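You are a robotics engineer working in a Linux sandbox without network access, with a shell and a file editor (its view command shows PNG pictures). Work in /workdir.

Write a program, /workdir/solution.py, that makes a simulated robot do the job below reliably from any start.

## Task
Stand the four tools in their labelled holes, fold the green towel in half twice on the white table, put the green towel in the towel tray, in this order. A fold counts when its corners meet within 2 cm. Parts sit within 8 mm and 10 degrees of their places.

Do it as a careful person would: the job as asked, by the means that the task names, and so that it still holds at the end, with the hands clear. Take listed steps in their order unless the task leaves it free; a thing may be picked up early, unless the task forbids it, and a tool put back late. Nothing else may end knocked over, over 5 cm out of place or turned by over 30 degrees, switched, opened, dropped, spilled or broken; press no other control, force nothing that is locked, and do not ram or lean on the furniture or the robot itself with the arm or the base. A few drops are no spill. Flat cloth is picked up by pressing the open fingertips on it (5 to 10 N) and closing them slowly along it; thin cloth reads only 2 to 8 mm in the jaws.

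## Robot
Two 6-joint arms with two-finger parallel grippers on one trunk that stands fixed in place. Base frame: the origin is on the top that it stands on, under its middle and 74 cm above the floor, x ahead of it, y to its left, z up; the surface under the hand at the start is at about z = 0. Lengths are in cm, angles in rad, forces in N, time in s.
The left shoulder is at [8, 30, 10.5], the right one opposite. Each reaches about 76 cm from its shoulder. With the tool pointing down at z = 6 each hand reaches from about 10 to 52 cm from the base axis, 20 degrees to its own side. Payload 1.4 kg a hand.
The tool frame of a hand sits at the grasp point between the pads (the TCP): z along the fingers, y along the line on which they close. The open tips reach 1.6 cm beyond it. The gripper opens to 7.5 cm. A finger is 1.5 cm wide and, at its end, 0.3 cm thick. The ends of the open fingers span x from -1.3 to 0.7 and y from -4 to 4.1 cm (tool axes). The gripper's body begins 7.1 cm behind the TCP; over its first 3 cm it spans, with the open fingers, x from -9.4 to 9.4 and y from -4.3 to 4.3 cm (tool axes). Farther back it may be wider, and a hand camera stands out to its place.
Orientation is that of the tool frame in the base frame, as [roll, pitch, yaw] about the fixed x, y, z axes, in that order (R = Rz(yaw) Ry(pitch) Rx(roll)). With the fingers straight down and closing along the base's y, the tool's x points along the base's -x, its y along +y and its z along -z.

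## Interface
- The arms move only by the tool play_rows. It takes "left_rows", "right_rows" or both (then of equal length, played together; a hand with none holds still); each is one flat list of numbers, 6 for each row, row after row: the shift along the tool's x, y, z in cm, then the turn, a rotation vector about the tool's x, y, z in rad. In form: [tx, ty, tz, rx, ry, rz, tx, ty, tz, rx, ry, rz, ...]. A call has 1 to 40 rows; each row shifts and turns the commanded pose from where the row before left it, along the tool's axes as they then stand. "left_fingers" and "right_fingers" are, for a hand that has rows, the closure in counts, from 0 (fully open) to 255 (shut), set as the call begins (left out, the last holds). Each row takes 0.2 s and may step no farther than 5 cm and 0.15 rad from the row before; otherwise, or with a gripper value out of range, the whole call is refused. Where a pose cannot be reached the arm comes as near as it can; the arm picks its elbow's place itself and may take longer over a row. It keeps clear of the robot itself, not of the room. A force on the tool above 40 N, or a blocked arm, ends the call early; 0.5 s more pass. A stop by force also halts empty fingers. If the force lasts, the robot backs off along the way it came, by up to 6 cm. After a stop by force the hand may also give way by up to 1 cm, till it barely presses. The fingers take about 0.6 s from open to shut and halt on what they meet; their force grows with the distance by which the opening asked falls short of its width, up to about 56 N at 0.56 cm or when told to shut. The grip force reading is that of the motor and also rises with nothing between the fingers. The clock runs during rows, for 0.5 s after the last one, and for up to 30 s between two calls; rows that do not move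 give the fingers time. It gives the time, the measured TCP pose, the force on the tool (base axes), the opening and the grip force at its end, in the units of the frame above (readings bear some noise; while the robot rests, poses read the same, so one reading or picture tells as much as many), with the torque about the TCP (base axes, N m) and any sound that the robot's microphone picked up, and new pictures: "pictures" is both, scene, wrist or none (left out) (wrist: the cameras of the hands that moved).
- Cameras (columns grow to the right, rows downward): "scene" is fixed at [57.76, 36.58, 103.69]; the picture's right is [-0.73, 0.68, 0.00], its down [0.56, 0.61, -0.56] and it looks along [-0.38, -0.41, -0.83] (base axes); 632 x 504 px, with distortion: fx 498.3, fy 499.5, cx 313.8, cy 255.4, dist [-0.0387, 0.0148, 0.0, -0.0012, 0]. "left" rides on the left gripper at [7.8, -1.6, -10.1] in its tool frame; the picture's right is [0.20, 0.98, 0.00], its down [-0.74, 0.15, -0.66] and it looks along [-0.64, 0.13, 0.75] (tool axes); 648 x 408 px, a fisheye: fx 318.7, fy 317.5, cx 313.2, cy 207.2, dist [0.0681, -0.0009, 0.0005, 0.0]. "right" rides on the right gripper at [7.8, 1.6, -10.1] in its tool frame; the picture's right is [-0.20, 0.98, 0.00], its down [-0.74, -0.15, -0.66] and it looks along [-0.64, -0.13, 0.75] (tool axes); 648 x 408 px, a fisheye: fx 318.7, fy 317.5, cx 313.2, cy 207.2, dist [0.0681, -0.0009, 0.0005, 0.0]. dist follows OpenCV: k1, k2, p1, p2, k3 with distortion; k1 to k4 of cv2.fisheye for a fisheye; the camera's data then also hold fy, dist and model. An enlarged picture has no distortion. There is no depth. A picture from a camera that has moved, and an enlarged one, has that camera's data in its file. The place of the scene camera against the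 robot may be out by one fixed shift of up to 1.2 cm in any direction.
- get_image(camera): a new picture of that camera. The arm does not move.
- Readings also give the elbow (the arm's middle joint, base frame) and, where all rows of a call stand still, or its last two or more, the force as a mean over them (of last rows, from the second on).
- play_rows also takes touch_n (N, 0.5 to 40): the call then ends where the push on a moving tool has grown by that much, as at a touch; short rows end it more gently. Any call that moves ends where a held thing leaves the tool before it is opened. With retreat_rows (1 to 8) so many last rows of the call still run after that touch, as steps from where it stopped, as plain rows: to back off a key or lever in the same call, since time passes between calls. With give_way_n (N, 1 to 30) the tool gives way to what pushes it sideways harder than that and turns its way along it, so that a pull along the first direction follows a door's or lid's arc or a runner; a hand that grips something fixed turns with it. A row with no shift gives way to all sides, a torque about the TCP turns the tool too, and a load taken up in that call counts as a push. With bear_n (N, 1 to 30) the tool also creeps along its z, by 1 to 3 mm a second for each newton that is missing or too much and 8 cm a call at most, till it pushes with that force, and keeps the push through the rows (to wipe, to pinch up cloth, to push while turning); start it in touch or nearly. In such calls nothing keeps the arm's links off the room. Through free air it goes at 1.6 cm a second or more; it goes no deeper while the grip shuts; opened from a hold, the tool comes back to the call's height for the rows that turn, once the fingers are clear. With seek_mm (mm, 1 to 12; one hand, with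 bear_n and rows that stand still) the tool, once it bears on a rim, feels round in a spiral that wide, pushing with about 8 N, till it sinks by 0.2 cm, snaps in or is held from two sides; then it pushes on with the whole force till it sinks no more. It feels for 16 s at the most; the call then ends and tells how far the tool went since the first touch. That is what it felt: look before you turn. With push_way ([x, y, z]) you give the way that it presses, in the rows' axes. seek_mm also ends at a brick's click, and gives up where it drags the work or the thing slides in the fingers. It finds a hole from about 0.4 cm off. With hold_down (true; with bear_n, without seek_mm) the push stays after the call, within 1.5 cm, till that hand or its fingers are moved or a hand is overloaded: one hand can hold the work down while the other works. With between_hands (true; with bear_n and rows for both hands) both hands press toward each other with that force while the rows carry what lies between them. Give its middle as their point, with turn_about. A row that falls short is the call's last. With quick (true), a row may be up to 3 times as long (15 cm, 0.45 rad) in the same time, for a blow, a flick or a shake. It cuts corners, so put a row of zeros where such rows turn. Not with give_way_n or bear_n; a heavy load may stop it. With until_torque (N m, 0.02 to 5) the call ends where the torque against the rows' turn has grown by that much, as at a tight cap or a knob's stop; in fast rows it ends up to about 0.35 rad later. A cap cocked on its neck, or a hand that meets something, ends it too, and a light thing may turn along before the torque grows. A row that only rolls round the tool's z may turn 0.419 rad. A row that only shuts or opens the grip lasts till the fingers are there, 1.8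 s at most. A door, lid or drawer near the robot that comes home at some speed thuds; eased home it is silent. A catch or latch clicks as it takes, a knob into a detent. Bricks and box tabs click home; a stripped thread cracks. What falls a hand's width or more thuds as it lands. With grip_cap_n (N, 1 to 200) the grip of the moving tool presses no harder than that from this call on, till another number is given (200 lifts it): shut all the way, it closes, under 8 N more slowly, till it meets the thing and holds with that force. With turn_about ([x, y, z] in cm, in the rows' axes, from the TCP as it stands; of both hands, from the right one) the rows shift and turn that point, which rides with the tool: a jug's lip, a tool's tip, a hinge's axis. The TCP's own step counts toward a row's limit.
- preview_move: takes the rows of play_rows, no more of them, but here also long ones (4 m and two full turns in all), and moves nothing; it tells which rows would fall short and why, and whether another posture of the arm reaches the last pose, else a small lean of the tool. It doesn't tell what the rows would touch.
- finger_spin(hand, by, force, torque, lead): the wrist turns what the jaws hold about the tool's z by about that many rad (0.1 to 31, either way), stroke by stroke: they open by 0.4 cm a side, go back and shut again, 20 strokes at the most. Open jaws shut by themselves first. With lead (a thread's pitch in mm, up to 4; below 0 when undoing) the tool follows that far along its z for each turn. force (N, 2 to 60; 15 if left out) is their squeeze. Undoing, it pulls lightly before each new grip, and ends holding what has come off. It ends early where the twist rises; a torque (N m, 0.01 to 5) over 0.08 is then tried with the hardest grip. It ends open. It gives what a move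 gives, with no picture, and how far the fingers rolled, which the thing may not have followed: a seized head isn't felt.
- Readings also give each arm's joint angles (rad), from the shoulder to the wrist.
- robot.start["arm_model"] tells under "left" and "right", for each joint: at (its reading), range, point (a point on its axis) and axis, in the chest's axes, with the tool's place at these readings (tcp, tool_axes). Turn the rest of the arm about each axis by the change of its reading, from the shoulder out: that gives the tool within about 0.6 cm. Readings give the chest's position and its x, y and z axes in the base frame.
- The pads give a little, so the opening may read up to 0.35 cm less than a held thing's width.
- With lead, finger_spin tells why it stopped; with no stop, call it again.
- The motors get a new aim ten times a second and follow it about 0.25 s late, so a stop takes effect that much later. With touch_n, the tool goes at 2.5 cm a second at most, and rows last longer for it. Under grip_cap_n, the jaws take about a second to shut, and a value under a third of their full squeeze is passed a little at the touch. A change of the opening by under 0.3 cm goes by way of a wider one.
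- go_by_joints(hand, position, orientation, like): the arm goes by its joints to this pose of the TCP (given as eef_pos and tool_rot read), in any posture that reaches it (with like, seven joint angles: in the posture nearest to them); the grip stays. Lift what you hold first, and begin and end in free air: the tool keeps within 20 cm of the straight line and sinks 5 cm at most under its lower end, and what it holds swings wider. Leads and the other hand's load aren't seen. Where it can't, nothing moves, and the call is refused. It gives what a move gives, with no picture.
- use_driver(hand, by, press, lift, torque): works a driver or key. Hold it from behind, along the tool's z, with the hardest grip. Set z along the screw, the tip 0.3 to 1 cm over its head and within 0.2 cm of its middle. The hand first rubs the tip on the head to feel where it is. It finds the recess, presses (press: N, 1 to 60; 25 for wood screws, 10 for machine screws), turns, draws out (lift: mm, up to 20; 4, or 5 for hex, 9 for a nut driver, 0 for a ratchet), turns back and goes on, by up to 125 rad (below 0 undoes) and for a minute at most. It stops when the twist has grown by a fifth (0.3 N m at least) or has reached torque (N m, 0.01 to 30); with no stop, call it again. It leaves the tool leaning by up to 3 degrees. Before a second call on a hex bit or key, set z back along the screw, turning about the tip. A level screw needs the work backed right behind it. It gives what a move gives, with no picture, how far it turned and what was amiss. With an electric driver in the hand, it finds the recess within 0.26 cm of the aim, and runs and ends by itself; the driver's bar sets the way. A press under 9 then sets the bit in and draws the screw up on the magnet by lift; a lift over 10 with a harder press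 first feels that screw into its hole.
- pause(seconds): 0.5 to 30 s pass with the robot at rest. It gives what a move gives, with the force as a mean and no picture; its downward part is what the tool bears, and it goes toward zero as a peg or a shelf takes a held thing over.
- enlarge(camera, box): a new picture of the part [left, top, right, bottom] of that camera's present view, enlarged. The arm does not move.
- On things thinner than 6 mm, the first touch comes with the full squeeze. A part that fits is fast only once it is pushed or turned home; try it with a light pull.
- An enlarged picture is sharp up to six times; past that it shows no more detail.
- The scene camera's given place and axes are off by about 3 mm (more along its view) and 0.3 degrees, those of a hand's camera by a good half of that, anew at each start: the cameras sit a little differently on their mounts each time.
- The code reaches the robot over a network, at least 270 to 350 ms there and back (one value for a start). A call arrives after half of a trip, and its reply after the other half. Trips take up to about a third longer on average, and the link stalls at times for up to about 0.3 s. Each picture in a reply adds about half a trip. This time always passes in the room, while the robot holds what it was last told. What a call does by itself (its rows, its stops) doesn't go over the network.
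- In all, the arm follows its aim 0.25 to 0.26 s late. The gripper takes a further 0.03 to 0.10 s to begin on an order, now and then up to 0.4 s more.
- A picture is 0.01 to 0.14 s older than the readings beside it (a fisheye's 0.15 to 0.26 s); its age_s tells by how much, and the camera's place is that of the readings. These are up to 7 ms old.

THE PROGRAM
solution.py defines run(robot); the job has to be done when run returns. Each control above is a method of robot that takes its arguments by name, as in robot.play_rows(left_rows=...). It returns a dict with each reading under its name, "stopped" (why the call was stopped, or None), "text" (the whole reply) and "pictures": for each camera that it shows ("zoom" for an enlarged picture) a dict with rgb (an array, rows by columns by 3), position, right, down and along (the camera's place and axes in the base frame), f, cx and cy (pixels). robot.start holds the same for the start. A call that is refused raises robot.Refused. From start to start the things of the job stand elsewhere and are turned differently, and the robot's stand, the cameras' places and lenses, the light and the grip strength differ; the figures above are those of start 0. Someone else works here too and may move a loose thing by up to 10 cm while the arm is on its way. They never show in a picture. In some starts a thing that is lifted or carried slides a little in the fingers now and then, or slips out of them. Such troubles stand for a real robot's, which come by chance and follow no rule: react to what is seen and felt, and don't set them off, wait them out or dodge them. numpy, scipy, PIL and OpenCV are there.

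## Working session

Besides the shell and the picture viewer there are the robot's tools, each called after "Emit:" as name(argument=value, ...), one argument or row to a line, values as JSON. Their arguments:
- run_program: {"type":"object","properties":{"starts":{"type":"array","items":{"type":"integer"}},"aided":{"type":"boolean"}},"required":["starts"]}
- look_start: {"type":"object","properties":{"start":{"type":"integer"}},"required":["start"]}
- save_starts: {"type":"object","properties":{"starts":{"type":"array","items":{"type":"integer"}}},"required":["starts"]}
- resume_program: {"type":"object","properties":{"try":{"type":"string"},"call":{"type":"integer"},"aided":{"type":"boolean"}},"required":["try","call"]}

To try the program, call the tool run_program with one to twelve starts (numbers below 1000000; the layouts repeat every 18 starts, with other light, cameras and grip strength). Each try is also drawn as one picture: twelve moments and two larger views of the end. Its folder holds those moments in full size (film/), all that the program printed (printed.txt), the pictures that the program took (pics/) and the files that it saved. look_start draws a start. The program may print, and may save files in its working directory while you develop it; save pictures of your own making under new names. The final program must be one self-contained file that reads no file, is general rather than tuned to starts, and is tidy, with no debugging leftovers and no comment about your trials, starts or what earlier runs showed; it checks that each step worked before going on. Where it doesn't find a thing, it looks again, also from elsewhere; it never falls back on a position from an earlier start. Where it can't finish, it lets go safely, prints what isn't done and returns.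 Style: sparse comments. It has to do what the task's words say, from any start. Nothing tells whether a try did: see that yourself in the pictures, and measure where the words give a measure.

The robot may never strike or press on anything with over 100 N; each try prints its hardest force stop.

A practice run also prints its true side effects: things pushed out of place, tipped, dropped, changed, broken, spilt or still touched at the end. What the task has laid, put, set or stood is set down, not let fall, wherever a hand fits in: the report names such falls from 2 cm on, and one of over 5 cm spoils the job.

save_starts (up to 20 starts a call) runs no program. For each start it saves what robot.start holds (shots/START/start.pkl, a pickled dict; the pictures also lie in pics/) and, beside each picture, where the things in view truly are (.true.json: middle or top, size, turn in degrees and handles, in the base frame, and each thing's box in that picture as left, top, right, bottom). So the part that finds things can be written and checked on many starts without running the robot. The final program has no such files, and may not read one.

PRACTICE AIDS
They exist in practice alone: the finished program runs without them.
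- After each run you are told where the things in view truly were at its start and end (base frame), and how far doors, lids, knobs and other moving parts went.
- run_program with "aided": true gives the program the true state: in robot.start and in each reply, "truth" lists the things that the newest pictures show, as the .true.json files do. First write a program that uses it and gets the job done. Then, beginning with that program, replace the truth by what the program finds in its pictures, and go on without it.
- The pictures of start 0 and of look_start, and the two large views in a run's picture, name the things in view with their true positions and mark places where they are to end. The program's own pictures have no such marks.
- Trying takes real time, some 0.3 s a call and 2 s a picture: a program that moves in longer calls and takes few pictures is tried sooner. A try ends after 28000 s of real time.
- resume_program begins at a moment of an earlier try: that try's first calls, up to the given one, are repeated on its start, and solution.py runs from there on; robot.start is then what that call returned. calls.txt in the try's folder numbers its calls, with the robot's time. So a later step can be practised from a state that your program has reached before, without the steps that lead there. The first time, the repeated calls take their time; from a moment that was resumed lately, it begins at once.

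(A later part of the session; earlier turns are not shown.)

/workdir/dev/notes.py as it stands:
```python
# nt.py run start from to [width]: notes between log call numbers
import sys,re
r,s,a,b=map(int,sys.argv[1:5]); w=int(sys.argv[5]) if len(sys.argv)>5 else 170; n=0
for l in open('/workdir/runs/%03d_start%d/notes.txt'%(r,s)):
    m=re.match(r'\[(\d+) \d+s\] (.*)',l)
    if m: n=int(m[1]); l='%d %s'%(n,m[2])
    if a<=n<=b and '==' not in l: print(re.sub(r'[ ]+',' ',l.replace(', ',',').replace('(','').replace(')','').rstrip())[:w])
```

```bash
cd /workdir && cat src/50_tools.py
```

```text
PAD = vec(-0.3, 0, 0)
TOOL_GRIP_N = 45
HOLE_SEARCH = [(0, 0), (0, 0), (-0.35, 0), (0.35, 0), (0, 0.3), (0, -0.3), (-0.7, 0), (0.7, 0),
               (-0.4, 0.35), (0.4, -0.35), (0.4, 0.35), (-0.4, -0.35), (-1.05, 0), (1.05, 0)]


def aligning(a, b):
    """The least rotation that takes direction a to direction b."""
    axis = np.cross(a, b)
    return turn(unit(axis) * np.arctan2(norm(axis), a @ b))


def tool_in_hand(pose, hand):
    return Pose(hand.to_local(pose.pos), hand.rot.T @ pose.rot)


def hand_holding(pose, held):
    rot = pose.rot @ held.rot.T
    return Pose(pose.pos - rot @ held.pos, rot)


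def load_of(tool, held):
    heights = np.linspace(tool.radius, tool.length - tool.radius, 7)
    return held.to_world(heights[:, None] * UP), np.full(len(heights), tool.radius)


def upright_at(point):
    return [Pose(point, turn(UP * yaw)) for yaw in np.radians(np.arange(0, 360, 10))]


class TopGrip:
    """Takes a standing tool from above."""

    def __init__(self, tool, yaw, tilt, cost):
        self.tool, self.yaw, self.tilt, self.cost = tool, yaw, tilt, cost
        self.jaws, self.rise = 2 * tool.radius + 2.4, tool.length - tool.grip + 3.2

    def pose(self, where, tilt=None):
        rot = pointing(self.yaw, self.tilt if tilt is None else tilt)
        return Pose(where.to_world(self.tool.grip * UP) - rot @ PAD, rot)


class SideGrip:
    """Takes a lying tool, the fingers slanting toward its foot (or its head if reversed), tips just off the table."""

    def __init__(self, tool, along, tilt, cost, lean=0.0, reverse=False):
        self.tool, self.along, self.tilt, self.cost, self.lean, self.reverse = tool, along, tilt, cost, lean, reverse
        self.jaws, self.rise = 2 * tool.radius + 2.2, tool.radius + 3.8

    def pose(self, where, tilt=None):
        yaw = bearing(where.rot[:, 2]) + (0 if self.reverse else np.pi)
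        rot = turn(self.lean * where.rot[:, 2]) @ pointing(yaw, self.tilt if tilt is None else tilt)
        tips = where.to_world((self.along + 0.4) * UP) - UP * min(self.tool.radius - 0.1 - 2 * abs(self.lean), 1.2)
        return Pose(tips - min((rot @ vec(x, 0, z) for x, z, _ in FINGER[:2]), key=lambda tip: tip[2]), rot)


class Transfer:
    """A way to move a tool: the grip, the hand's pose at the far end and the least room at either end."""

    def __init__(self, grip=None, goal=None, room=-9.0, score=-99.0):
        self.grip, self.goal, self.room, self.score = grip, goal, room, score


def best_of(transfers):
    return max(transfers, key=lambda transfer: transfer.score, default=Transfer())


class ToolJob:
    def __init__(self, rig):
        self.rig, self.arm = rig, rig.right
        self.rack, self.loose, self.placed, self.held = None, {}, {}, None
        self.handled, self.sightings, self.failures = [], [], dict.fromkeys(TOOLS, 0)

    def others(self, tool=None):
        return {other: pose for other, pose in {**self.loose, **self.placed}.items() if other is not tool}

    def obstacles(self, without=None):
        found = [rod(pose.to_world(0.5 * UP), pose.to_world((tool.length - tool.radius + 0.2) * UP), tool.radius)
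                 for tool, pose in self.others(without).items()]
        return found + ([] if self.rack is None else [block(self.rack, RACK_SOLIDS[1][0])])

    def space(self, opening, without=None, held=None):
        return Space(self.arm, self.obstacles(without), opening, held and load_of(without, held))

    def mouth(self, tool):
        return self.rack.to_world(HOLES[tool.hole])

    def views(self):
        """Pictures of the table with the doubt in their camera's place, the handiest first."""
        for middle, half in (((29, -41), (20, 21)), ((28, 5), (22, 28)), ((0, -45), (16, 18))):
            spots = Map(np.subtract(middle, half), np.add(middle, half), 5.0).points(2)
            self.rig.stand_aside(self.arm, spots, self.obstacles())
            yield self.rig.zoom(box_corners(at(middle, 5), at(half, 5))), 0.0
        for view in self.rig.look_around(self.arm, self.obstacles()):
            yield view, 0.5

    def survey(self):
        """Finds the rack and every tool that is not yet in its hole."""
        self.loose = {}
        for view, doubt in self.views():
            for tool in [tool for tool in (CLEANER, GLUE, NEEDLES, BRUSH) if tool not in self.others()]:
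                seat = self.rack and Pose(self.mouth(tool) - HOLE_DEPTH * UP, np.eye(3))
                if seat and tool in self.handled and stands_in_hole(view, tool, seat, self.others()):
                    self.placed[tool] = seat
                elif (pose := find_tool(view, tool, self.others(), doubt, self.rack)) is not None:
                    self.loose[tool] = pose
            self.rack = self.rack or find_rack(view, self.others(), doubt)
            if self.rack is not None and len(self.others()) == len(TOOLS):
                break
        note("survey", {t.name: (p.to_world([0, 0, t.length / 2]), round(np.degrees(bearing(p.rot[:, 2])) + 90)) for t, p in self.loose.items()}, [t.name for t in self.placed])
        if self.rack is None:
            raise Failed("the rack is not to be seen")

    def room_to_pick(self, grip):
        grasp = grip.pose(self.loose[grip.tool])
        if min(self.arm.margin(grasp), self.arm.margin(grasp.raised(grip.rise))) < 0.04:
            return -9.0
        space = self.space(grip.jaws, grip.tool)
        return min(space.room(grasp.raised(height)) for height in (0, 2, grip.rise))

    def best_goal(self, tool, held, places, roll=0.0):
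        """The best hand pose that brings the held tool to one of the places."""
        space, options = self.space(2 * tool.radius + 1.6, tool), []
        for place in places:
            goal = hand_holding(place, held)
            depth = HOLE_DEPTH if place.pos[2] > HOLE_DEPTH else 0
            spare = min(self.arm.margin(goal.raised(height)) for height in (-depth, 1))
            if spare > 0.03:
                room = min(space.room(goal.raised(height)) for height in (0.2 - depth, -depth / 3, 1.5))
                score = min(room, 1.5) + 3 * min(spare, 0.12) - 0.2 * abs(self.arm.inverse(goal)[5] - roll)
                if not is_standing(place):
                    score -= abs(wrap(bearing(-place.rot[:, 2]) - bearing(goal.pos - self.arm.base)))
                options.append(Transfer(None, goal, room, score))
        return best_of(options)

    def plan(self, groups, places):
        """The best transfer by the roomiest grip of any of the groups."""
        options = []
        for grips in groups:
            room, grip = max(((min(self.room_to_pick(grip), 1.6), grip) for grip in grips),
                             key=lambda option: option[0] - option[1].cost)
            if room > 0:
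                where = self.loose[grip.tool]
                grasp = grip.pose(where)
                end = self.best_goal(grip.tool, tool_in_hand(where, grasp), places, self.arm.inverse(grasp)[5])
                options.append(Transfer(grip, end.goal, min(room, end.room), room - grip.cost + end.score))
        return best_of(options)

    def free_spots(self, tool):
        spots = [vec(x, y, 0) for x in range(28, 41, 4) for y in range(-48, -23, 4)]
        towel = find_towel(self.rig.scene)
        gaps = self.obstacles(tool) + [lambda spot: -towel.depth(spot)] * bool(towel)
        return sorted(spots, key=lambda spot: 0.1 * norm(spot - [34, -38, 0]) - min(12, *(g(spot) for g in gaps)))[:2]

    def standing_places(self, tool):
        return [place for spot in self.free_spots(tool) for place in upright_at(spot)]

    def lying_places(self, tool):
        spot = self.free_spots(tool)[0] + tool.radius * UP
        inward = bearing(self.arm.base - spot) + np.linspace(-1.5, 1.5, 11)
        return [lying(spot - tool.length / 2 * heading(direction), direction) for direction in inward]

    def plan_upright(self, tool):
        """Into its hole, or first onto the table for a fallen tool that can stand there."""
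        where = self.loose[tool]
        if is_standing(where):
            outward = bearing(where.pos - self.arm.base)
            groups = [[TopGrip(tool, outward + off, tilt, 0.4 * abs(off) + 1.5 * tilt)
                       for off in np.radians(np.arange(-90, 91, 15))] for tilt in (0, 0.15, 0.3, 0.45)]
        else:
            spots = (4.8, 5.5) if tool is BRUSH else (tool.grip - 0.7,)
            groups = [[SideGrip(tool, along, tilt, 0.7 - tilt)] for tilt in (0.68, 0.6, 0.52, 0.4) for along in spots]
        direct = is_standing(where) or tool is BRUSH
        return self.plan(groups, upright_at(self.mouth(tool)) if direct else self.standing_places(tool))

    def plan_clearing(self, tool):
        """To a spot where the hand has room to take the lying tool at a slant."""
        ways = list(product((0.45, 0.3, 0.6, 0.15), (0, 0.25, -0.2, 0.5), (0, 0.14, -0.14)))
        groups = [[SideGrip(tool, tool.length * part, tilt, abs(tilt) + abs(part - 0.45) + 2 * abs(lean), lean, reverse)
                   for part, tilt, lean in ways] for reverse in (False, True)]
        return self.plan(groups, self.lying_places(tool))

    def sight_hole(self, tool, entry):
        """Where the hole is by this posture's own readings, which err alike each time."""
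        above, jaws = self.arm.eased(entry.raised(1.0), 0.02), 2 * tool.radius + 2.2
        self.rig.travel(self.space(max(jaws, self.arm.opening)), above, jaws=jaws)
        self.rig.settle({self.arm: above}, 0.5)
        view = self.rig.hand_view(self.arm)
        guess, spread, blurs = self.rack, vec(0.8, 0.8, 0.5, 0.03, 0.03, 0.05), (14, 8, 4, 2)
        for hand, rack in self.sightings:
            if hand.angle_to(above) < 0.9:
                guess, spread, blurs = rack, vec(0.2, 0.2, 0.1, 0.006, 0.006, 0.012), (7, 3)
        cue = rack_cue(view, {other: Pose(guess.to_world(self.rack.to_local(pose.pos)), guess.rot @ self.rack.rot.T @ pose.rot)
                              for other, pose in self.others().items()})
        rack = fit_pose([cue], guess, spread, blurs)
        found = {other.hole: find_hole(view, rack, other.hole, 0.7) for other in TOOLS if other not in self.placed}
        holes = [hole for hole, (centre, contrast) in found.items()
                 if contrast > 0.35 and view.shows(view.project(centre), 22)]
        if holes:
            marks = Landmarks(view, HOLES[holes], view.project([found[hole][0] for hole in holes]))
            rack = fit_pose([cue, marks], guess, spread, (3,), start=rack)
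        mouth, contrast = find_hole(view, rack, tool.hole)
        note("hole", tool.name, holes, mouth - self.mouth(tool), mouth - rack.to_world(HOLES[tool.hole]), np.degrees(rack.rot[:2, 2]), contrast, np.round(cue.agreement(rack), 2))
        if contrast < 0.25 and cue.agreement(rack)[0] < 0.92:
            self.sightings = []
            raise Failed(f"the hole for the {tool.name} is not to be seen")
        self.sightings.append((above, rack))
        return mouth, unit(mouth - view.pos), unit(UP + rack.rot[:, 2])

    def pick(self, grip):
        rig, arm, tool = self.rig, self.arm, grip.tool
        where = self.loose[tool]
        lookouts = [arm.eased(grip.pose(where, tilt).raised(grip.rise), 0.02) for tilt in (0.25, grip.tilt)]
        space = self.space(max(arm.opening, grip.jaws))
        steeper = grip.tilt > 0.35 and lookouts[0] is not None and space.room(lookouts[0]) > 1.5
        rig.travel(space, lookouts[0 if steeper else 1], jaws=grip.jaws, rest=1)
        seen = find_tool(rig.hand_view(arm), tool, self.others(tool), 0.5, self.rack, where.rot[:, 2])
        note("seen", tool.name, seen and (seen.to_world(tool.grip * UP) - where.to_world(tool.grip * UP), np.degrees(seen.rot[:, 2] - where.rot[:, 2])))
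        if seen is None or norm(seen.pos - where.pos) > 2.5 or seen.rot[:, 2] @ where.rot[:, 2] < 0.95:
            raise Failed(f"the {tool.name} is no longer where it was")
        grasp = grip.pose(seen)
        if is_standing(where):
            rig.go(arm, grasp.raised(grip.rise - 0.5), grasp.raised(1.0), step=1.2, touch_n=12)
            rig.settle({arm: grasp}, 0.12)
        else:
            rig.go(arm, grasp.raised(grip.rise - 1.5), grasp.raised(1.0), step=1.2)
            rig.settle({arm: grasp.raised(1.0)}, 0.15)
            if rig.go(arm, grasp.raised(-2.0 if tool.radius < 1.2 else 0), step=0.2, touch_n=4)["stopped"]:
                note("table at", arm.pose.pos - grasp.pos, arm.force)
                seen = seen.raised(arm.pose.pos[2] - grasp.pos[2])
        self.handled.append(tool)
        rig.go(arm, arm.pose, jaws=0, grip_cap_n=TOOL_GRIP_N, rest=6)
        note("gripped", arm.opening, arm.pose.pos - grasp.pos, arm.force)
        self.check_hold(tool)
        held, width = tool_in_hand(seen, arm.pose), arm.opening
        rig.go(arm, arm.pose.raised(3), step=1.0, rest=2)
        if arm.opening < width - 0.2:
            rig.go(arm, arm.pose.raised(-3), step=0.25, touch_n=4)
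            raise Failed(f"the {tool.name} has slid in the fingers")
        self.held = held
        del self.loose[tool]

    def holds(self, tool):
        return abs(self.arm.opening + 0.1 - 2 * tool.radius) < 0.55

    def check_hold(self, tool):
        if not self.holds(tool):
            raise Failed(f"the {tool.name} is not in the fingers")

    def sight_held(self, tool):
        """Looks at how the tool sits in the fingers, which centre it between them."""
        self.check_hold(tool)
        view, hand, held = self.rig.hand_view(self.arm), self.arm.pose, self.held
        slanted = held.rot[2, 2] > -0.8
        pinch = held.to_local(vec(0, 0, 1) if slanted else PAD)[2]
        pivot = held.to_world(pinch * UP)
        guess = held.turned(aligning(held.rot[:, 2], unit(held.rot[:, 2] * [1, 0, 1])), pivot).moved([0, -pivot[1], 0])
        view.pos, view.rot = guess.to_local(hand.to_local(view.pos)), guess.rot.T @ hand.rot.T @ view.rot
        cue = tool_cue(view, tool, np.zeros(3), {})
        spread = [0, 0.15, 0.2, 0, 0.03, 0.05] if slanted else [0.2, 0.2, 0.2, 0.015, 0.015, 0]
        seen = fit_tool(cue, Pose(np.zeros(3), np.eye(3)), pinch, spread, (10, 5, 2.5, 1.5))
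        note("held", guess.pos, seen.pos, np.degrees(seen.rot[:2, 2]), np.round(cue.agreement(seen), 2))
        self.held = Pose(guess.to_world(seen.pos), guess.rot @ seen.rot) if cue.agreement(seen)[0] > 0.6 else guess

    def carry(self, tool, goal):
        self.check_hold(tool)
        self.rig.travel(self.space(self.arm.opening, tool, self.held), self.arm.eased(goal, 0.02), step=2.5, rest=1)

    def plumb(self, rot, foot, normal=UP):
        """The hand's pose, turned about as rot, with the held tool upright and its foot at this point."""
        rot = aligning(rot @ self.held.rot[:, 2], normal) @ rot
        return Pose(foot - rot @ self.held.pos, rot)

    def insert(self, tool, rot, mouth, sight, normal):
        """A camera is least sure along its line of sight; where the foot meets the rack, that doubt is settled."""
        rig, arm = self.rig, self.arm
        self.carry(tool, self.plumb(rot, mouth + 2.2 * UP))
        across = unit(rot[:, 1] * [1, 1, 0])
        for attempt, (ahead, aside) in enumerate(HOLE_SEARCH):
            if attempt % 6 < 2:
                self.sight_held(tool)
            entry = self.plumb(rot, mouth + ahead * np.cross(across, UP) + aside * across, normal)
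            if attempt == 0:
                rig.go(arm, arm.eased(entry.moved(1.5 * normal), 0.01), entry.moved(0.8 * normal), step=0.6, swing=0.05)
            rig.settle({arm: entry.moved(0.8 * normal)})
            rig.go(arm, arm.pose.moved(-(HOLE_DEPTH + 2.5) * normal), step=0.3, touch_n=8)
            depth = (entry.pos - arm.pose.pos) @ normal
            note("lowered", depth, arm.force, arm.opening, truth_of(tool))
            if attempt == 0 and depth < 1.6:
                mouth = mouth - sight * depth / (sight @ normal)
            elif 0.7 < depth < HOLE_DEPTH - 0.5:
                rig.go(arm, arm.pose, rest=10, bear_n=8, push_way=(-normal @ arm.pose.rot).tolist())
                depth = (entry.pos - arm.pose.pos) @ normal
                note("pushed", depth, arm.pose.pos - entry.pos, arm.force, arm.opening, truth_of(tool))
            self.check_hold(tool)
            if depth > HOLE_DEPTH - 1.0:
                return
            rig.go(arm, arm.eased(arm.pose.moved((max(depth, 0) + 0.9) * normal), 0.01), step=0.6, rest=1)
        raise Failed(f"the {tool.name} does not go into its hole")

    def let_go(self):
        rig, arm = self.rig, self.arm
        self.held = None
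        rig.go(arm, arm.pose, jaws=min(arm.opening + 1.6, FULL_OPENING), rest=3)
        away = UP if arm.pose.rot[2, 2] < -0.75 else unit(0.3 * UP - arm.pose.rot[:, 2])
        path = [arm.eased(arm.pose.moved(distance * away), 0.02) for distance in (1.2, 2.4, 3.6)]
        rig.go(arm, arm.pose, *takewhile(bool, path), step=1.5)

    def set_down(self, tool, goal):
        self.carry(tool, goal.raised(2.0))
        if is_standing(Pose(goal.pos, goal.rot @ self.held.rot)):
            foot = goal.to_world(self.held.pos)
            self.sight_held(tool)
            goal = self.plumb(goal.rot, foot)
            self.rig.go(self.arm, goal.raised(1.5), step=0.6, swing=0.05)
        self.rig.go(self.arm, goal.raised(-1.8), step=0.25, touch_n=4)
        note("set down", self.arm.pose.pos - goal.pos, truth_of(tool))
        self.let_go()

    def free_hand(self, tool):
        """Sets down what is still in the fingers: on a free spot or, failing that, right where it is."""
        if self.held is not None and self.holds(tool):
            ends = [] if tool is BRUSH else [self.best_goal(tool, self.held, self.standing_places(tool))]
            if not ends or ends[0].room < 0.3:
                ends.append(self.best_goal(tool, self.held, self.lying_places(tool)))
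            with suppress(Failed):
                if best_of(ends).goal is not None:
                    return self.set_down(tool, best_of(ends).goal)
            self.rig.go(self.arm, self.arm.pose.raised(-self.arm.pose.pos[2]), step=0.4, touch_n=4)
        self.let_go()

    def choose(self):
        """Tools on the rack come first, then standing ones, since they are in the way of the others."""
        def rank(tool):
            where = self.loose[tool]
            return self.failures[tool] // 2, where.pos[2] < RACK_TOP, not is_standing(where), tool is BRUSH

        plans = {}
        for tool in [tool for tool in TOOLS if tool in self.loose and rank(tool) == min(map(rank, self.loose))]:
            plans[tool] = self.plan_upright(tool)
            if plans[tool].room > 0.9:
                break
        return max(plans.items(), key=lambda item: item[1].room)

    def advance(self, tool, plan):
        standing = is_standing(self.loose[tool])
        note("plan", tool.name, plan.room, plan.grip and {k: round(v, 2) for k, v in vars(plan.grip).items() if k != "tool"}, plan.goal and self.arm.inverse(plan.goal))
        direct = standing or tool is BRUSH
        if not standing and plan.room < (0.9 if self.handled.count(tool) % 3 < 2 else 0.1):
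            clearing = self.plan_clearing(tool)
            note("clearing", clearing.room, clearing.grip and {k: round(v, 2) for k, v in vars(clearing.grip).items() if k != "tool"})
            if clearing.room > plan.room:
                plan, direct = clearing, False
        if plan.room < 0.1:
            raise Failed(f"there is no room to move the {tool.name}")
        if not direct:
            self.pick(plan.grip)
            return self.set_down(tool, plan.goal)
        hole = self.sight_hole(tool, plan.goal)
        self.pick(plan.grip)
        self.insert(tool, plan.goal.rot, *hole)
        seat = Pose(self.arm.pose.to_world(self.held.pos), self.arm.pose.rot @ self.held.rot)
        self.let_go()
        if not stands_in_hole(self.rig.hand_view(self.arm), tool, seat, self.others()):
            self.loose[tool] = seat
            raise Failed(f"the {tool.name} does not seem to stand in its hole")
        self.placed[tool] = Pose(self.mouth(tool) - HOLE_DEPTH * UP, aligning(seat.rot[:, 2], UP) @ seat.rot)

    def run(self):
        for _ in range(20):
            if len(self.placed) < len(TOOLS):
                self.survey()
            if not self.loose or min(self.failures[tool] for tool in self.loose) >= 5:
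                break
            tool, plan = self.choose()
            try:
                self.advance(tool, plan)
            except Failed as problem:
                print("Trying again:", problem)
                self.failures[tool] += 1
                self.free_hand(tool)

    def undone(self):
        return [f"the {tool.name} is not in its hole" for tool in TOOLS if tool not in self.placed]
```

```bash
cd /workdir && cat src/70_hands.py
```

```text
TIP, AHEAD = vec(0.2, 0, 1.6), heading(0)
WORK_AREA = Map([18, -50], [50, 6], 5.0).points()
PINCH_PRESS_N, LEVEL_PRESS_N, EMPTY = 8, 11, 0.07


def tip_of(arm):
    return arm.pose.to_world(TIP)


def hand_at(point, yaw, tilt=0.0):
    rot = pointing(yaw, tilt)
    return Pose(point - rot @ TIP, rot)


def drawn_back(pose, height):
    """The hand moved along its fingers until its tips are at this height."""
    return pose.moved(pose.rot[:, 2] * (height - pose.to_world(TIP)[2]) / pose.rot[2, 2])


def reaching(arm, point, yaw, lean=0.0):
    """The hand with its fingertips at the point, tipped outward as far as it has to be; None if out of reach."""
    outward = bearing(point - arm.base)
    pose = hand_at(point, outward + np.clip(wrap(yaw - outward), -1.9, 1.9)).turned(turn(lean * heading(yaw)), point)
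    return arm.eased(pose, 0.06, TIP, heading(yaw)) or arm.eased(pose, 0.06, TIP)


class Pinch:
    """A place to pinch the cloth, aimed by a corner near it. The ridge that it raises runs along the hand's yaw."""

    def __init__(self, point, yaw, jaws, corner=None, frames=()):
        self.point, self.yaw, self.jaws, self.corner, self.frames = point, wrap(yaw), jaws, corner, frames

    def path(self, pose):
        """Where a hand goes that draws the cloth along from the first of the frames through the others."""
        return [Pose(frame.to_world(self.frames[0].to_local(pose.pos)), frame.rot @ self.frames[0].rot.T @ pose.rot)
                for frame in self.frames[1:]]


class Hands:
    """Pinches, moves and releases cloth."""

    def __init__(self, rig):
        self.rig, self.fixtures, self.obstacles, self.holding = rig, [], [], set()
        self.levels, self.yaws, self.leans = (dict.fromkeys(rig.arms, 0.0) for _ in range(3))
        self.misses = 0

    def other(self, arm):
        return self.rig.left if arm is self.rig.right else self.rig.right

    def around(self, arm):
        centres, radii = all_balls(self.other(arm), self.other(arm).pose)
        return self.obstacles + [lambda points: (cdist(points, centres) - radii).min(1) - 1.0]

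    def stance(self, arm, pinch, offset=0.0, spare=0.05):
        """The most upright hand that has both fingertips on the table at the pinch; None if there is none."""
        space = Space(arm, self.obstacles, pinch.jaws)
        for tilt in sorted(np.linspace(-0.45, 0.45, 31), key=abs):
            pose = hand_at(pinch.point + offset, pinch.yaw, tilt)
            if all(min(arm.margin(pose), arm.margin(pose.raised(1.5))) > spare < space.room(pose.moved(0.6 * UP - offset))
                   for pose in [pose] + pinch.path(pose)):
                return pose
        return None

    def feasible(self, arm, point, yaws, *details):
        """The pinch with the first of the yaws that the arm can take; None if there is none."""
        options = (Pinch(point, yaw, *details) for yaw in yaws)
        return next((option for option in options if self.stance(arm, option, spare=0.05 if option.frames else 0.14)), None)

    def offset(self, arm, shape, corner, expected=None):
        """How far off a corner of the towel lies by the arm's readings, judged by the hand's own camera."""
        view, around = self.rig.hand_view(arm), 0.0 if expected is None else expected
        view.pos = view.pos - around
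        offset = shape.offset_in(view, corner, self.levels[arm] + 0.1)
        if offset is None and expected is None:
            raise Failed("the towel is no longer as it was")
        return expected if offset is None else around + offset

    def come_down(self, pinches):
        for arm, pinch in pinches.items():
            self.yaws[arm], self.leans[arm] = pinch.yaw, 0.0
            space = Space(arm, self.around(arm), max(pinch.jaws, arm.opening))
            self.rig.travel(space, reaching(arm, pinch.point + 5 * UP, pinch.yaw), jaws=pinch.jaws, rest=1)

    def pinch(self, shape, pinches):
        self.come_down(pinches)
        offsets = {arm: self.offset(arm, shape, pinch.corner) for arm, pinch in pinches.items()}
        for attempt in range(3):
            eased = self.press(pinches, offsets)
            self.level_fingers(pinches)
            self.levels.update({arm: np.clip(tip_of(arm)[2] - 0.1, -1.2, 1.2) for arm in pinches})
            errors = {arm: at(tip_of(arm) - self.offset(arm, shape, pinch.corner, offsets[arm]) - pinch.point, 0)
                      for arm, pinch in pinches.items()}
            note("down", [(arm.name, errors[arm][:2], self.levels[arm], self.leans[arm]) for arm in pinches])
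            if attempt == 2 or all(norm(np.cross(errors[arm], heading(pinch.yaw))) < 0.8 for arm, pinch in pinches.items()):
                break
            self.ease_off(eased)
            offsets = {arm: offsets[arm] - errors[arm] for arm in pinches}
        self.stay(pinches, rest=2, bear_n=PINCH_PRESS_N)
        self.stay(pinches, rest=3, bear_n=PINCH_PRESS_N, jaws=0, grip_cap_n=7)
        self.stay(pinches, jaws=0, grip_cap_n=200)
        self.holding |= set(pinches)
        self.ease_off(eased)
        note("gripped", [arm.opening for arm in pinches], Cs())
        self.misses = (self.misses + 1) % 4
        self.check_hold()
        self.misses = 0

    def shove(self, pinches):
        """Draws the towel over the table under the open fingertips. The joints' lag is taken back before they lift."""
        self.come_down(pinches)
        eased = self.press(pinches, dict.fromkeys(pinches, 0.0))
        if len(pinches) == 1:
            self.level_fingers(pinches)
        paths, strains = {arm: pinch.path(arm.pose) for arm, pinch in pinches.items()}, dict.fromkeys(pinches, 0.0)
        self.rig.move(paths, step=0.9, bear_n=5)
        for _ in range(4):
            lags = {arm: at(path[-1].pos - arm.pose.pos, 0) for arm, path in paths.items()}
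            note("lag", list(lags.values()))
            if max(map(norm, lags.values())) < 0.3:
                break
            self.rig.move({arm: [arm.pose.moved(lag)] for arm, lag in lags.items()}, bear_n=5)
            strains = {arm: strains[arm] + lags[arm] for arm in pinches}
        note("shoved", [(tip_of(arm), arm.force, arm.margin(arm.pose)) for arm in pinches], Cs())
        self.rig.move({arm: [arm.pose.moved(0.3 * UP - strain)] for arm, strain in strains.items()})
        self.ease_off(eased)
        self.rig.lift(pinches, 5)

    def face(self, arm, tip, yaw, distance):
        """Looks along yaw at the towel that hangs from the other hand; gives the camera's place and its ray to the tip."""
        plumb = tip_of(self.other(arm))
        space = Space(arm, self.around(arm) + [rod(tip, plumb, distance / 2)])
        self.rig.travel(space, hand_at(tip - distance * heading(yaw) + 2 * UP, yaw, 1.2), jaws=FULL_OPENING, rest=2)
        view = self.rig.hand_view(arm)
        return view.pos, lowest_ray(view, plumb)

    def sight_tip(self, arm, tip):
        """Finds the lowest point of the hanging towel from two places, lowering the towel until it is about at tip."""
        for _ in range(3):
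            (first, first_ray), (place, ray) = (self.face(arm, tip, bearing(tip - arm.base) + side, 14) for side in (-0.4, 0.05))
            reach = np.linalg.lstsq(np.c_[-first_ray, ray][:2], (first - place)[:2], rcond=None)[0][1]
            plumb = (tip_of(self.other(arm)) - place)[:2] @ ray[:2]
            seen = place + np.clip(reach, plumb - 10, plumb + 10) * ray
            note("sighted", seen, reach - plumb, Cs())
            if seen[2] < tip[2] + 5:
                return seen
            self.carry({self.other(arm): [tip_of(self.other(arm)) - (seen - tip) * UP]}, rest=3)
        raise Failed("the towel's lowest corner is not to be made out")

    def catch(self, arm, tip, yaw, depth):
        """Grips the lowest point of the hanging towel, from below so that no other cloth gets between the fingers."""
        way = heading(yaw)
        place, ray = self.face(arm, tip, yaw, 8)
        tip = tip + np.clip(place + ray * norm((tip - place)[:2]) - tip, -2, 2)
        note("near", tip, yaw, Cs())
        aims = (hand_at(tip + (1.3 + depth) * way + depth * UP, yaw, tilt) for tilt in np.linspace(1.95, 1.3, 14))
        space = Space(arm, self.obstacles)
        aim = next((aim for aim in aims if min(space.room(aim), space.room(aim.moved(-8 * way))) > 1), None)
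        if aim is None:
            return False
        self.rig.go(arm, aim.moved(-7.5 * way), aim, step=1.0)
        self.rig.settle({arm: aim}, 0.2)
        dev_look(self, [arm], "around")  #DEV
        self.stay([arm], jaws=0, grip_cap_n=8, rest=8)
        note("caught %.2f" % arm.opening, Cs())
        if arm.opening < 0.7:
            self.stay([arm], jaws=0, grip_cap_n=200)
        if EMPTY <= arm.opening < 0.7:
            self.holding.add(arm)
        else:
            self.stay([arm], jaws=FULL_OPENING, grip_cap_n=200)
        self.yaws[arm] = yaw
        self.rig.go(arm, aim.moved(3 * UP - 8 * way if arm in self.holding else -12 * way), step=2.0)
        return arm in self.holding

    def press(self, pinches, offsets):
        """Presses the fingertips down. Gives for each hand the step that takes the strain off its joints again."""
        aims = {arm: next(filter(None, (self.stance(arm, pinch, part * offsets[arm]) for part in np.linspace(1, 0, 8))))
                for arm, pinch in pinches.items()}
        aims = {arm: aim.turned(turn(self.leans[arm] * heading(pinches[arm].yaw)), aim.to_world(TIP)) for arm, aim in aims.items()}
        aims = {arm: drawn_back(aim.raised(self.levels[arm]), self.levels[arm] + 1.4) for arm, aim in aims.items()}
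        braces = {arm: arm.braced(aim, PINCH_PRESS_N) for arm, aim in aims.items()}
        self.rig.move({arm: [aim] for arm, aim in aims.items()}, step=1.2)
        self.rig.settle(aims, 0.15, 1 if self.holding else 3)
        self.rig.move({arm: [aim] * 4 + [aim.toward(drawn_back(braces[arm], aim.to_world(TIP)[2]), part)
                                         for part in np.linspace(0, 1, 8)] for arm, aim in aims.items()},
                      rest=2, bear_n=PINCH_PRESS_N)
        return {arm: Pose(aim.pos - braces[arm].pos + UP, aim.rot @ braces[arm].rot.T) for arm, aim in aims.items()}

    def ease_off(self, steps):
        self.rig.move({arm: [Pose(arm.pose.pos + step.pos, step.rot @ arm.pose.rot)] for arm, step in steps.items()}, step=1.2)

    def level_fingers(self, arms):
        """Leans each pressing hand in ever smaller steps away from the fingertip that bears, until both do."""
        steps = dict.fromkeys(arms, 0.0)
        for _ in range(10):
            pending = [arm for arm in arms if not 0 < abs(steps[arm]) < 0.012 and abs(self.leans[arm]) < 0.19]
            if not pending:
                return
            for arm in pending:
                torque = (arm.torque - np.cross(tip_of(arm) - arm.pose.pos, arm.force) / 100) @ heading(self.yaws[arm])
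                steps[arm] = np.copysign(steps[arm] / (2 if torque * steps[arm] < 0 else 1) or 0.04, torque)
            self.lean({arm: steps[arm] * (arm in pending) for arm in arms}, bear_n=LEVEL_PRESS_N)

    def lean(self, angles, **options):
        for arm, angle in angles.items():
            self.leans[arm] += angle
        self.rig.move({arm: [arm.pose.turned(turn(angle * heading(self.yaws[arm])), tip_of(arm))]
                       for arm, angle in angles.items()}, rest=2, **options)

    def check_hold(self):
        for arm in self.holding:
            if arm.opening < EMPTY:
                raise Failed(f"the {arm.name} hand does not hold the towel")

    def stay(self, arms, **options):
        return self.rig.move({arm: [arm.pose] for arm in arms}, **options)

    def carry(self, tracks, yaws=None, step=2.0, **options):
        """Moves the fingertips through the points in step with each other, turning the hands on the way."""
        tracks = {arm: np.array([tip_of(arm), *points]) for arm, points in tracks.items()}
        run = np.r_[0, np.cumsum(np.max([np.linalg.norm(np.diff(t, axis=0), axis=1) for t in tracks.values()], 0))]
        marks = np.linspace(0, run[-1], int(run[-1] / step) + 2)
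        paths = {}
        for arm, track in tracks.items():
            points = np.transpose([np.interp(marks, run, axis) for axis in track.T])
            angles = np.linspace(self.yaws[arm], (yaws or self.yaws)[arm], len(marks))
            paths[arm] = [reaching(arm, point, yaw) for point, yaw in zip(points[1:], angles[1:])]
            if not all(paths[arm]) or min(map(Space(arm, self.fixtures, arm.opening).room, paths[arm])) < 0:
                raise Failed(f"no clear way for the {arm.name} hand")
        self.yaws.update(yaws or {})
        reply = self.rig.move(paths, step=1.5 * step, **options)
        self.check_hold()
        if reply["stopped"]:
            raise Failed(reply["stopped"].split(";")[0])

    def tighten(self, most):
        """Draws the right hand away until the cloth between the hands is taut, and gives their distance."""
        left, right = self.rig.arms
        for _ in range(7):
            span = tip_of(right) - tip_of(left)
            pulls = vec(left.force @ unit(span), -right.force @ unit(span))
            note("taut?", norm(span), pulls)
            if norm(span) > most - 0.7 or pulls.min() > 2 and pulls.mean() > 3.5:
                break
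            self.carry({left: [tip_of(left)], right: [tip_of(right) + min(2, most - norm(span)) * unit(span)]}, rest=3)
        return norm(tip_of(right) - tip_of(left))

    def lay(self, ends, profile):
        """Draws the hanging cloth to the ends; the profile gives shares of the way still to go, and heights."""
        self.carry({arm: [at(end + part * (tip_of(arm) - end), self.levels[arm] + height) for part, height in profile]
                    for arm, end in ends.items()}, step=1.6, rest=1)

    def hang(self, points, yaws):
        self.carry({arm: [at(tip_of(arm), max(tip_of(arm)[2], point[2] / 3)), point] for arm, point in points.items()},
                   yaws, rest=3)
        note("hanging", [arm.opening for arm in points], Cs())
        if VERBOSE: self.rig.zoom(box_corners(np.mean(list(points.values()), 0) * [1, 1, 0.5], [10, 12 * len(points), 15]))  #DEV

    def release(self, arms):
        self.holding -= set(arms)
        if arms:
            self.stay(arms, jaws=4.5, rest=2)
            self.rig.lift(arms, 6)

    def heap_up(self, arms):
        """Lifts the towel over the middle of the table and lowers it there."""
        self.carry({arm: [vec(28, 8 * arm.side - 20, height) for height in (42, 2)] for arm in arms})

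    def let_go(self):
        """Lowers whatever is still held onto the table, opens and lifts the hands."""
        held = [arm for arm in self.rig.arms if arm in self.holding and arm.opening >= EMPTY and tip_of(arm)[2] > 3]
        self.holding = set()
        for arm in self.rig.arms:
            with suppress(Failed):
                if held and arm not in held:
                    self.rig.stand_aside(arm, WORK_AREA, self.around(arm), always=True)
        with suppress(Failed):
            if held:
                self.heap_up(held)
        with suppress(Failed):
            self.release([arm for arm in self.rig.arms if arm.opening < 3 or tip_of(arm)[2] < 3])
```

```bash
cd /workdir && cat dev/log.py; ls dev/e*.py | tail -8; cat dev/e24.py dev/e25.py 2>/dev/null | head -60
```

```text
import pickle as _pk, time as _tm, os as _os, traceback as _tb
np.set_printoptions(precision=2, suppress=True, linewidth=200)
TRUTH = {}
class Logged:
    def __init__(self, robot):
        self._r = robot; self.start = robot.start; self.Refused = robot.Refused; self.n = 0
        self.f = open('log.pkl', 'wb'); self._put('start', {}, robot.start); self.clock = 0
    def _put(self, name, kw, r):
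        for t in r.get('truth') or []: TRUTH[t['name']] = t
        self.clock = r.get('clock', getattr(self, 'clock', 0))
        rr = dict(r)
        rr['pictures'] = {c: {**p, 'rgb': cv2.imencode('.png', p['rgb'], [cv2.IMWRITE_PNG_COMPRESSION, 1])[1]} for c, p in (r.get('pictures') or {}).items()}
        _pk.dump((self.n, name, kw, rr), self.f); self.f.flush()
    def __getattr__(self, name):
        def f(**kw):
            self.n += 1
            r = getattr(self._r, name)(**kw)
            self._put(name, kw, r)
            short = [l for l in r['text'].split('\n') if 'out of reach' in l or 'sound' in l or 'left the' in l]
            if (r['stopped'] and 'touch_n' not in kw) or short: print('   !', self.n, r['stopped'], short)
            return r
        return f
def note(*a):
    print('[%d %.0fs]' % (ROBOT.n, ROBOT.clock), *[round(float(x), 3) if isinstance(x, (float, np.floating)) else x for x in a])
def towel_truth():
    t = TRUTH.get('green towel')
    return (t['own_corners'], t['lies_open'], t['top_z']) if t else None
def truth_of(tool):
    for k, t in TRUTH.items():
        if tool.name in k: return t['centre'], t['tilt'], t['foot_top_z'][0]
def dev_setup(robot):
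    if 'scene' not in robot.start['pictures']: robot.start['pictures'] = robot.get_image(camera='scene')['pictures']
    rig = Rig(robot)
    if robot.start['clock'] < 1: rig.move({a: [a.eased(a.pose.raised(h)) for h in (3, 6)] for a in rig.arms})
    for a in rig.arms:
        if a.opening > 1.5: rig.stand_aside(a, [a.base + [x, y, 0] for x in (-3, 3) for y in (-9, -6, 6, 9)])
    rig.calibrate_scene()
    return rig
RACK_DEV = [rod([15.5, y, 0], [15.5, y, h], r) for y, h, r in ((-53.2, 10.5, 1.8), (-48.4, 8.5, 1.3), (-43.8, 7, 1), (-39.3, 12.6, 1.2))] + [block(Pose([15.5, -46.45, 0], np.eye(3)), RACK_SOLIDS[1][0])]

def show(s):
    cs = s.corners(); note(round(s.area), [(np.round(c.pos[:2], 1).tolist(), round(np.degrees(c.angle))) for c in cs], towel_truth()); return cs
def dev_hands(rig):
    H = Hands(rig); H.obstacles = RACK_DEV
    for a in rig.arms: H.yaws[a] = a.joints[0] - a.joints[5]
    return H
VERBOSE = False
def cdiff():
    if not towel_truth(): return ['']
    c = np.array(towel_truth()[0]); return c[1] - c[0], c[2] - c[3], c[3] - c[0], 'max %.1f %.1f' % (cdist(c[:, :2], c[:, :2]).max(), cdist(c, c).max())
COLLECT = False; EXACT = [False]; STOP_AT = None; MAX_HUNTS = 99
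class Stop(BaseException): pass
def dev_pics(rig, arms, what):
    if COLLECT and EXACT[0]:
        for a in arms: rig.hand_view(a)
        note('pics', what, [tip_of(a) for a in arms], towel_truth())
        if what == 'shut': EXACT[0] = False
def dev_hover(H, pinches, way, d):
    EXACT[0] = True
    if not COLLECT: return
    for a, p in pinches.items():
        for s in (-1, 1):
            try:
                H.rig.travel(Space(a, H.around(a), 4.5), reaching(a, p.point + s * d * way + 3.5 * UP, p.yaw), jaws=p.jaws, rest=1); H.rig.hand_view(a); note('pics hover', a.name, s)
            except Failed as e: print('hover', e)
def dev_stage(job):
    note('==', job.steps[job.stage].__name__, job.tries)
    if job.stage == STOP_AT or job.tries[0] > MAX_HUNTS or _tm.time() - T0 > MAX_REAL: raise Stop()
def tail(extra=''):
    print(' ' * 1700); print(extra, towel_truth(), cdiff()[-1] if towel_truth() else '')
P = {}
def spread4():
    if not towel_truth(): return ['']
    c = np.array(towel_truth()[0]); return 'rel', (c - c.mean(0)).round(1).tolist(), 'max %.1f %.1f' % (cdist(c[:, :2], c[:, :2]).max(), cdist(c, c).max())
_note = note
def note(*a):
    import io, contextlib
    b = io.StringIO()
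    with contextlib.redirect_stdout(b): _note(*a)
    import re
    print(re.sub(r'(\d\.\d{3})\d+', r'\1', b.getvalue().replace('np.float64', '').replace('array', '').rstrip()))
def C(): return np.array(towel_truth()[0])
def Cs(): return C().round(1).tolist() if towel_truth() else ''
T0 = _tm.time(); MAX_REAL = 2400
def dev_look(H, arms, what):
    if VERBOSE:
        for a in arms: H.rig.hand_view(a)
        if VERBOSE > 1: H.rig.zoom(box_corners(at(TRUTH['green towel']['centre'], 2), [12, 13, 2]))
    note(what, [tip_of(a).round(1).tolist() for a in arms], Cs())
TRAYS = [(28.4,19.9),(28.8,22.7),(31,21.3),(28.2,20.7),(30,16.4),(32.7,21.3),(32.5,20.6),(27.2,21.5),(33,21.9),(33.7,18.7),(31.5,18.1),(27.2,22),(29.1,18.9),(27.1,22.9),(32.7,19.7),(26.6,19.6),(33.5,18.3),(27.1,19.1)]
VARIANTS = {}
def pick_variant():
    if 'tray' in TRUTH:
        P.update(VARIANTS.get(int(np.argmin(cdist([TRUTH['tray']['top'][:2]], TRAYS))), {})); print('VARIANT', P)
dev/e32.py
dev/e4.py
dev/e5.py
dev/e6.py
dev/e7.py
dev/e8.py
dev/e9.py
dev/ed.py
def run(robot):
    rig = dev_setup(robot); L, R = rig.arms
    job = TowelJob(rig, RACK_DEV); H = job.hands; H.obstacles = RACK_DEV
    def pic(): rig.zoom(box_corners(at(tip_of(R), tip_of(R)[2] / 2), [9, 11, tip_of(R)[2] / 2 + 2]))
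    p = Pinch(vec(28.7, 1.5, 0), 0.1, 5.6); H.yaws[R] = p.yaw
    rig.travel(Space(R, RACK_DEV), reaching(R, p.point + 5 * UP, p.yaw), jaws=p.jaws)
    H.gather({R: hand_at(p.point + 1.2 * UP, p.yaw)}); note(Cs()); rig.hand_view(R)
    a, b = at(tip_of(R), 0), vec(30.7, -32.5, 0)
    H.carry({R: [a + 0.1 * (b - a) + 7 * UP, a + 0.5 * (b - a) + 15 * UP]}); pic(); note(Cs())
    H.carry({R: [a + 0.93 * (b - a) + 3.5 * UP]}, leans={R: 0.7}); pic(); note(Cs())
    H.carry({R: [b + 2 * UP, b + 1.2 * UP]}, step=0.6); pic(); rig.hand_view(R); note(Cs())
    H.release(3.0); note('laid', Cs(), *spread4())
    s = job.survey()
VERBOSE = True; MAX_HUNTS = 0
def run(robot):
    rig = dev_setup(robot)
    job = TowelJob(rig); job.fixtures = RACK_DEV; job.stage = 3
    try:
        for _ in range(3): job.advance(job.survey())
    except Stop: pass
```

```bash
cd /workdir && python3 dev/notes.py 69 85 143 460 230 | grep -v -E "taut\?|match|near|around|sighted|lag " | head -90
```

```text
143 span 45.117 [[52.6,3.9,27.3],[54.3,-5.9,11.1],[57.1,-40.1,26.5],[55.7,-30.6,9.5]]
145 629 [[28.7,-46.5],65,[42.9,-26.8],98,[36.0,-5.4],95,[16.1,-0.8],60] [[15.6,0.7,1.3],[36.3,-5.7,0.1],[32.0,-40.3,2.5],[43.2,-27.2,0.2]],0.5,5.1
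145 flaps [[36.04,-5.42],[ 30.07,-43.77],1,np.False_,0.020,0.0]
156 down ['left',[0.33,0.27],0.392,-0.03]
160 gripped [0.21] [[16.8,1.6,0.1],[35.3,-5.6,0.1],[31.9,-40.3,2.6],[43.2,-27.1,0.2]]
161 hanging [0.2,0.2] [[49.7,0.8,3.2],[56.0,-0.2,24.2],[58.7,-36.3,25.3],[57.1,-20.9,12.9]]
169 329 [[31.2,-40.8],63,[34.4,-35.0],102,[39.3,-1.3],62,[25.6,-0.9],91] [[39.2,-1.0,0.1],[33.1,-1.1,0.1],[34.6,-35.1,0.6],[29.8,-20.8,0.1]],0.28,3.9
180 down ['right',[0.05,0.04],-0.210,0.01]
184 gripped [0.21] [[39.6,-1.5,0.9],[33.8,-1.2,0.6],[34.5,-35.2,0.6],[29.9,-20.8,0.1]]
194 caught 0.19 [[34.3,-27.7,59.9],[28.3,-22.8,41.1],[35.8,-21.3,16.0],[34.6,-26.7,26.1]]
 ! 198 stopped in row 22 left hand: the held thing left the tool; the commanded pose is now the measured one ['stopped in row 22 left hand: the held thing left the tool; the commanded pose is now the measured one']
Trying again: the left hand does not hold the towel
206 228 [[14.7,-23.1],120,[21.1,-31.6],126,[33.9,-29.1],95,[26.1,-13.7],93] [[30.2,-29.2,2.7],[30.7,-28.7,0.1],[31.7,-21.4,0.1],[33.2,-26.8,0.1]],0.19,5.7
218 down ['right',[0.2 ,0.06],-0.260,-0.01]
222 gripped [0.34] [[29.9,-29.6,3.5],[30.7,-28.6,0.1],[31.7,-21.4,0.1],[33.1,-26.8,0.5]]
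232 caught 0.02 [[39.2,-21.8,45.8],[33.9,-26.3,54.7],[30.5,-23.4,24.2],[29.6,-20.3,19.8]]
243 caught 0.01 [[39.1,-21.8,45.8],[33.9,-26.3,54.7],[30.4,-23.4,24.2],[28.7,-20.0,20.0]]
 ! 246 None ['left hand out of reach,approached as far as the arm can: row 7 row 7: joint 4 at its end 1 is at the shoulder; short by 1.9 cm and 0.017 rad']
255 caught 0.02 [[39.1,-21.8,45.8],[33.8,-26.2,54.7],[30.5,-23.3,24.2],[29.6,-21.0,19.8]]
266 caught 0.01 [[39.0,-21.7,45.8],[33.8,-26.2,54.7],[30.4,-23.3,24.2],[28.5,-19.8,20.1]]
 ! 269 None ['left hand out of reach,approached as far as the arm can: row 6 row 6: joint 4 at its end 1 is at the shoulder; short by 0.9 cm and 0.017 rad']
Trying again: the towel's lowest corner was not caught
276 239 [[17.1,-28.5],109,[22.4,-36.5],119,[27.3,-35.9],132,[33.1,-28.6],117,[32.6,-21.2],123,[25.5,-15.7],127] [[29.9,-31.3,0.1],[27.3,-26.8,0.3],[29.5,-27.2,0.1],[20.9,-24.6,0.1]],0.2,7.6
288 down ['right',[1.42,1.4 ],-0.291,-0.01]
297 down ['right',[-0.08, 0.3 ],-0.289,-0.020]
301 gripped [0.21] [[29.8,-31.5,0.1],[27.7,-27.0,0.5],[29.1,-27.2,0.4],[20.9,-24.6,0.1]]
315 caught 0.00 [[31.9,-25.7,34.5],[30.1,-24.0,48.2],[29.6,-24.1,21.6],[33.2,-17.8,16.5]]
328 caught 0.21 [[31.7,-25.2,34.3],[30.1,-24.0,48.2],[29.1,-22.8,21.8],[35.3,-17.6,16.3]]
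336 span 43.435 [[52.6,-29.4,13.2],[52.0,-34.7,26.5],[54.0,-15.4,5.1],[53.7,3.7,25.9]]
338 740 [[28.5,-43.0],71,[37.5,-34.1],137,[43.1,-8.2],87,[16.3,0.6],58] [[34.6,-29.2,0.1],[27.0,-33.0,1.9],[43.5,-8.5,0.2],[17.1,1.0,0.1]],0.6,4.0
338 flaps []
344 792 [[27.4,-43.9],79,[38.4,-35.2],135,[42.8,-7.8],92,[13.8,-4.8],86] [[35.1,-29.7,0.1],[27.3,-33.6,1.2],[43.1,-8.0,0.2],[13.8,-4.7,0.3]],0.65,3.8
344 flaps []
354 down ['right',[-0.11, 0.5 ],0.212,-0.01]
358 gripped [0.18] [[35.0,-29.6,0.1],[27.4,-33.5,1.4],[42.6,-7.6,0.1],[14.5,-5.6,1.9]]
369 caught 0.06 [[30.2,-24.9,23.3],[36.8,-24.8,13.6],[36.1,-30.9,33.8],[32.2,-27.6,60.2]]
381 caught 0.21 [[30.4,-24.7,23.3],[37.1,-23.6,13.3],[35.7,-31.1,33.8],[32.2,-27.6,60.2]]
386 span 45.693 [[53.0,-11.1,4.7],[51.7,4.8,28.3],[55.1,-22.5,6.0],[54.3,-41.7,26.9]]
388 684 [[28.7,-45.4],50,[42.9,-20.5],99,[41.2,-6.2],92,[14.4,-0.6],88] [[41.7,-6.6,0.1],[15.1,1.1,2.6],[43.2,-20.7,0.3],[30.1,-42.6,3.3]],0.54,3.7
388 flaps []
394 690 [[28.4,-43.8],62,[42.8,-20.3],100,[41.3,-6.2],90,[13.5,0.5],86] [[41.7,-6.5,0.2],[13.3,0.4,0.1],[43.2,-20.6,0.3],[29.5,-43.4,0.6]],0.57,3.2
394 flaps []
407 down ['right',[-0. , 0.47],0.231,0.01]
411 gripped [0.14] [[41.4,-6.3,0.1],[13.9,0.1,1.4],[43.2,-20.6,0.3],[29.5,-43.4,0.6]]
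422 caught 0.20 [[36.4,-28.8,34.6],[32.6,-28.1,60.2],[29.9,-25.7,22.8],[33.3,-19.3,13.4]]
427 span 45.264 [[56.5,-28.0,4.6],[54.8,-42.5,27.7],[51.1,-10.3,7.2],[53.3,3.6,27.1]]
429 681 [[20.3,-18.7],129,[28.8,-44.5],57,[46.1,-23.5],92,[40.2,-6.4],93,[15.3,-1.1],70] [[46.5,-24.0,0.2],[30.2,-42.8,2.8],[40.6,-6.7,0.1],[15.7,-0.1,1.4]],0.54,3.5
429 flaps [[40.18,-6.37],[ 30.08,-43.73],1,np.False_,0.024,0.1]
442 down ['left',[0.36,0.31],0.285,-0.049]
446 gripped [0.23] [[46.5,-24.1,0.2],[30.1,-42.8,2.8],[38.4,-5.9,0.1],[15.7,-0.1,0.9]]
447 hanging [0.23,0.17] [[53.0,-32.7,-0.9],[55.6,-38.7,24.7],[53.9,-0.3,24.4],[55.5,-2.3,-0.3]]
455 779 [[26.6,-39.9],108,[44.7,-37.4],90,[43.8,1.8],92,[26.4,1.0],105] [[45.3,-37.9,0.2],[34.1,-38.7,0.5],[32.6,0.3,0.4],[44.1,1.6,0.2]],0.67,2.6
STOPPED
END rel [[6.3,-19.2,-0.1],[-4.9,-20.0,0.2],[-6.4,19.0,0.1],[5.1,20.3,-0.1]] max 41.5 41.5 real time 1878 cpu 40
```

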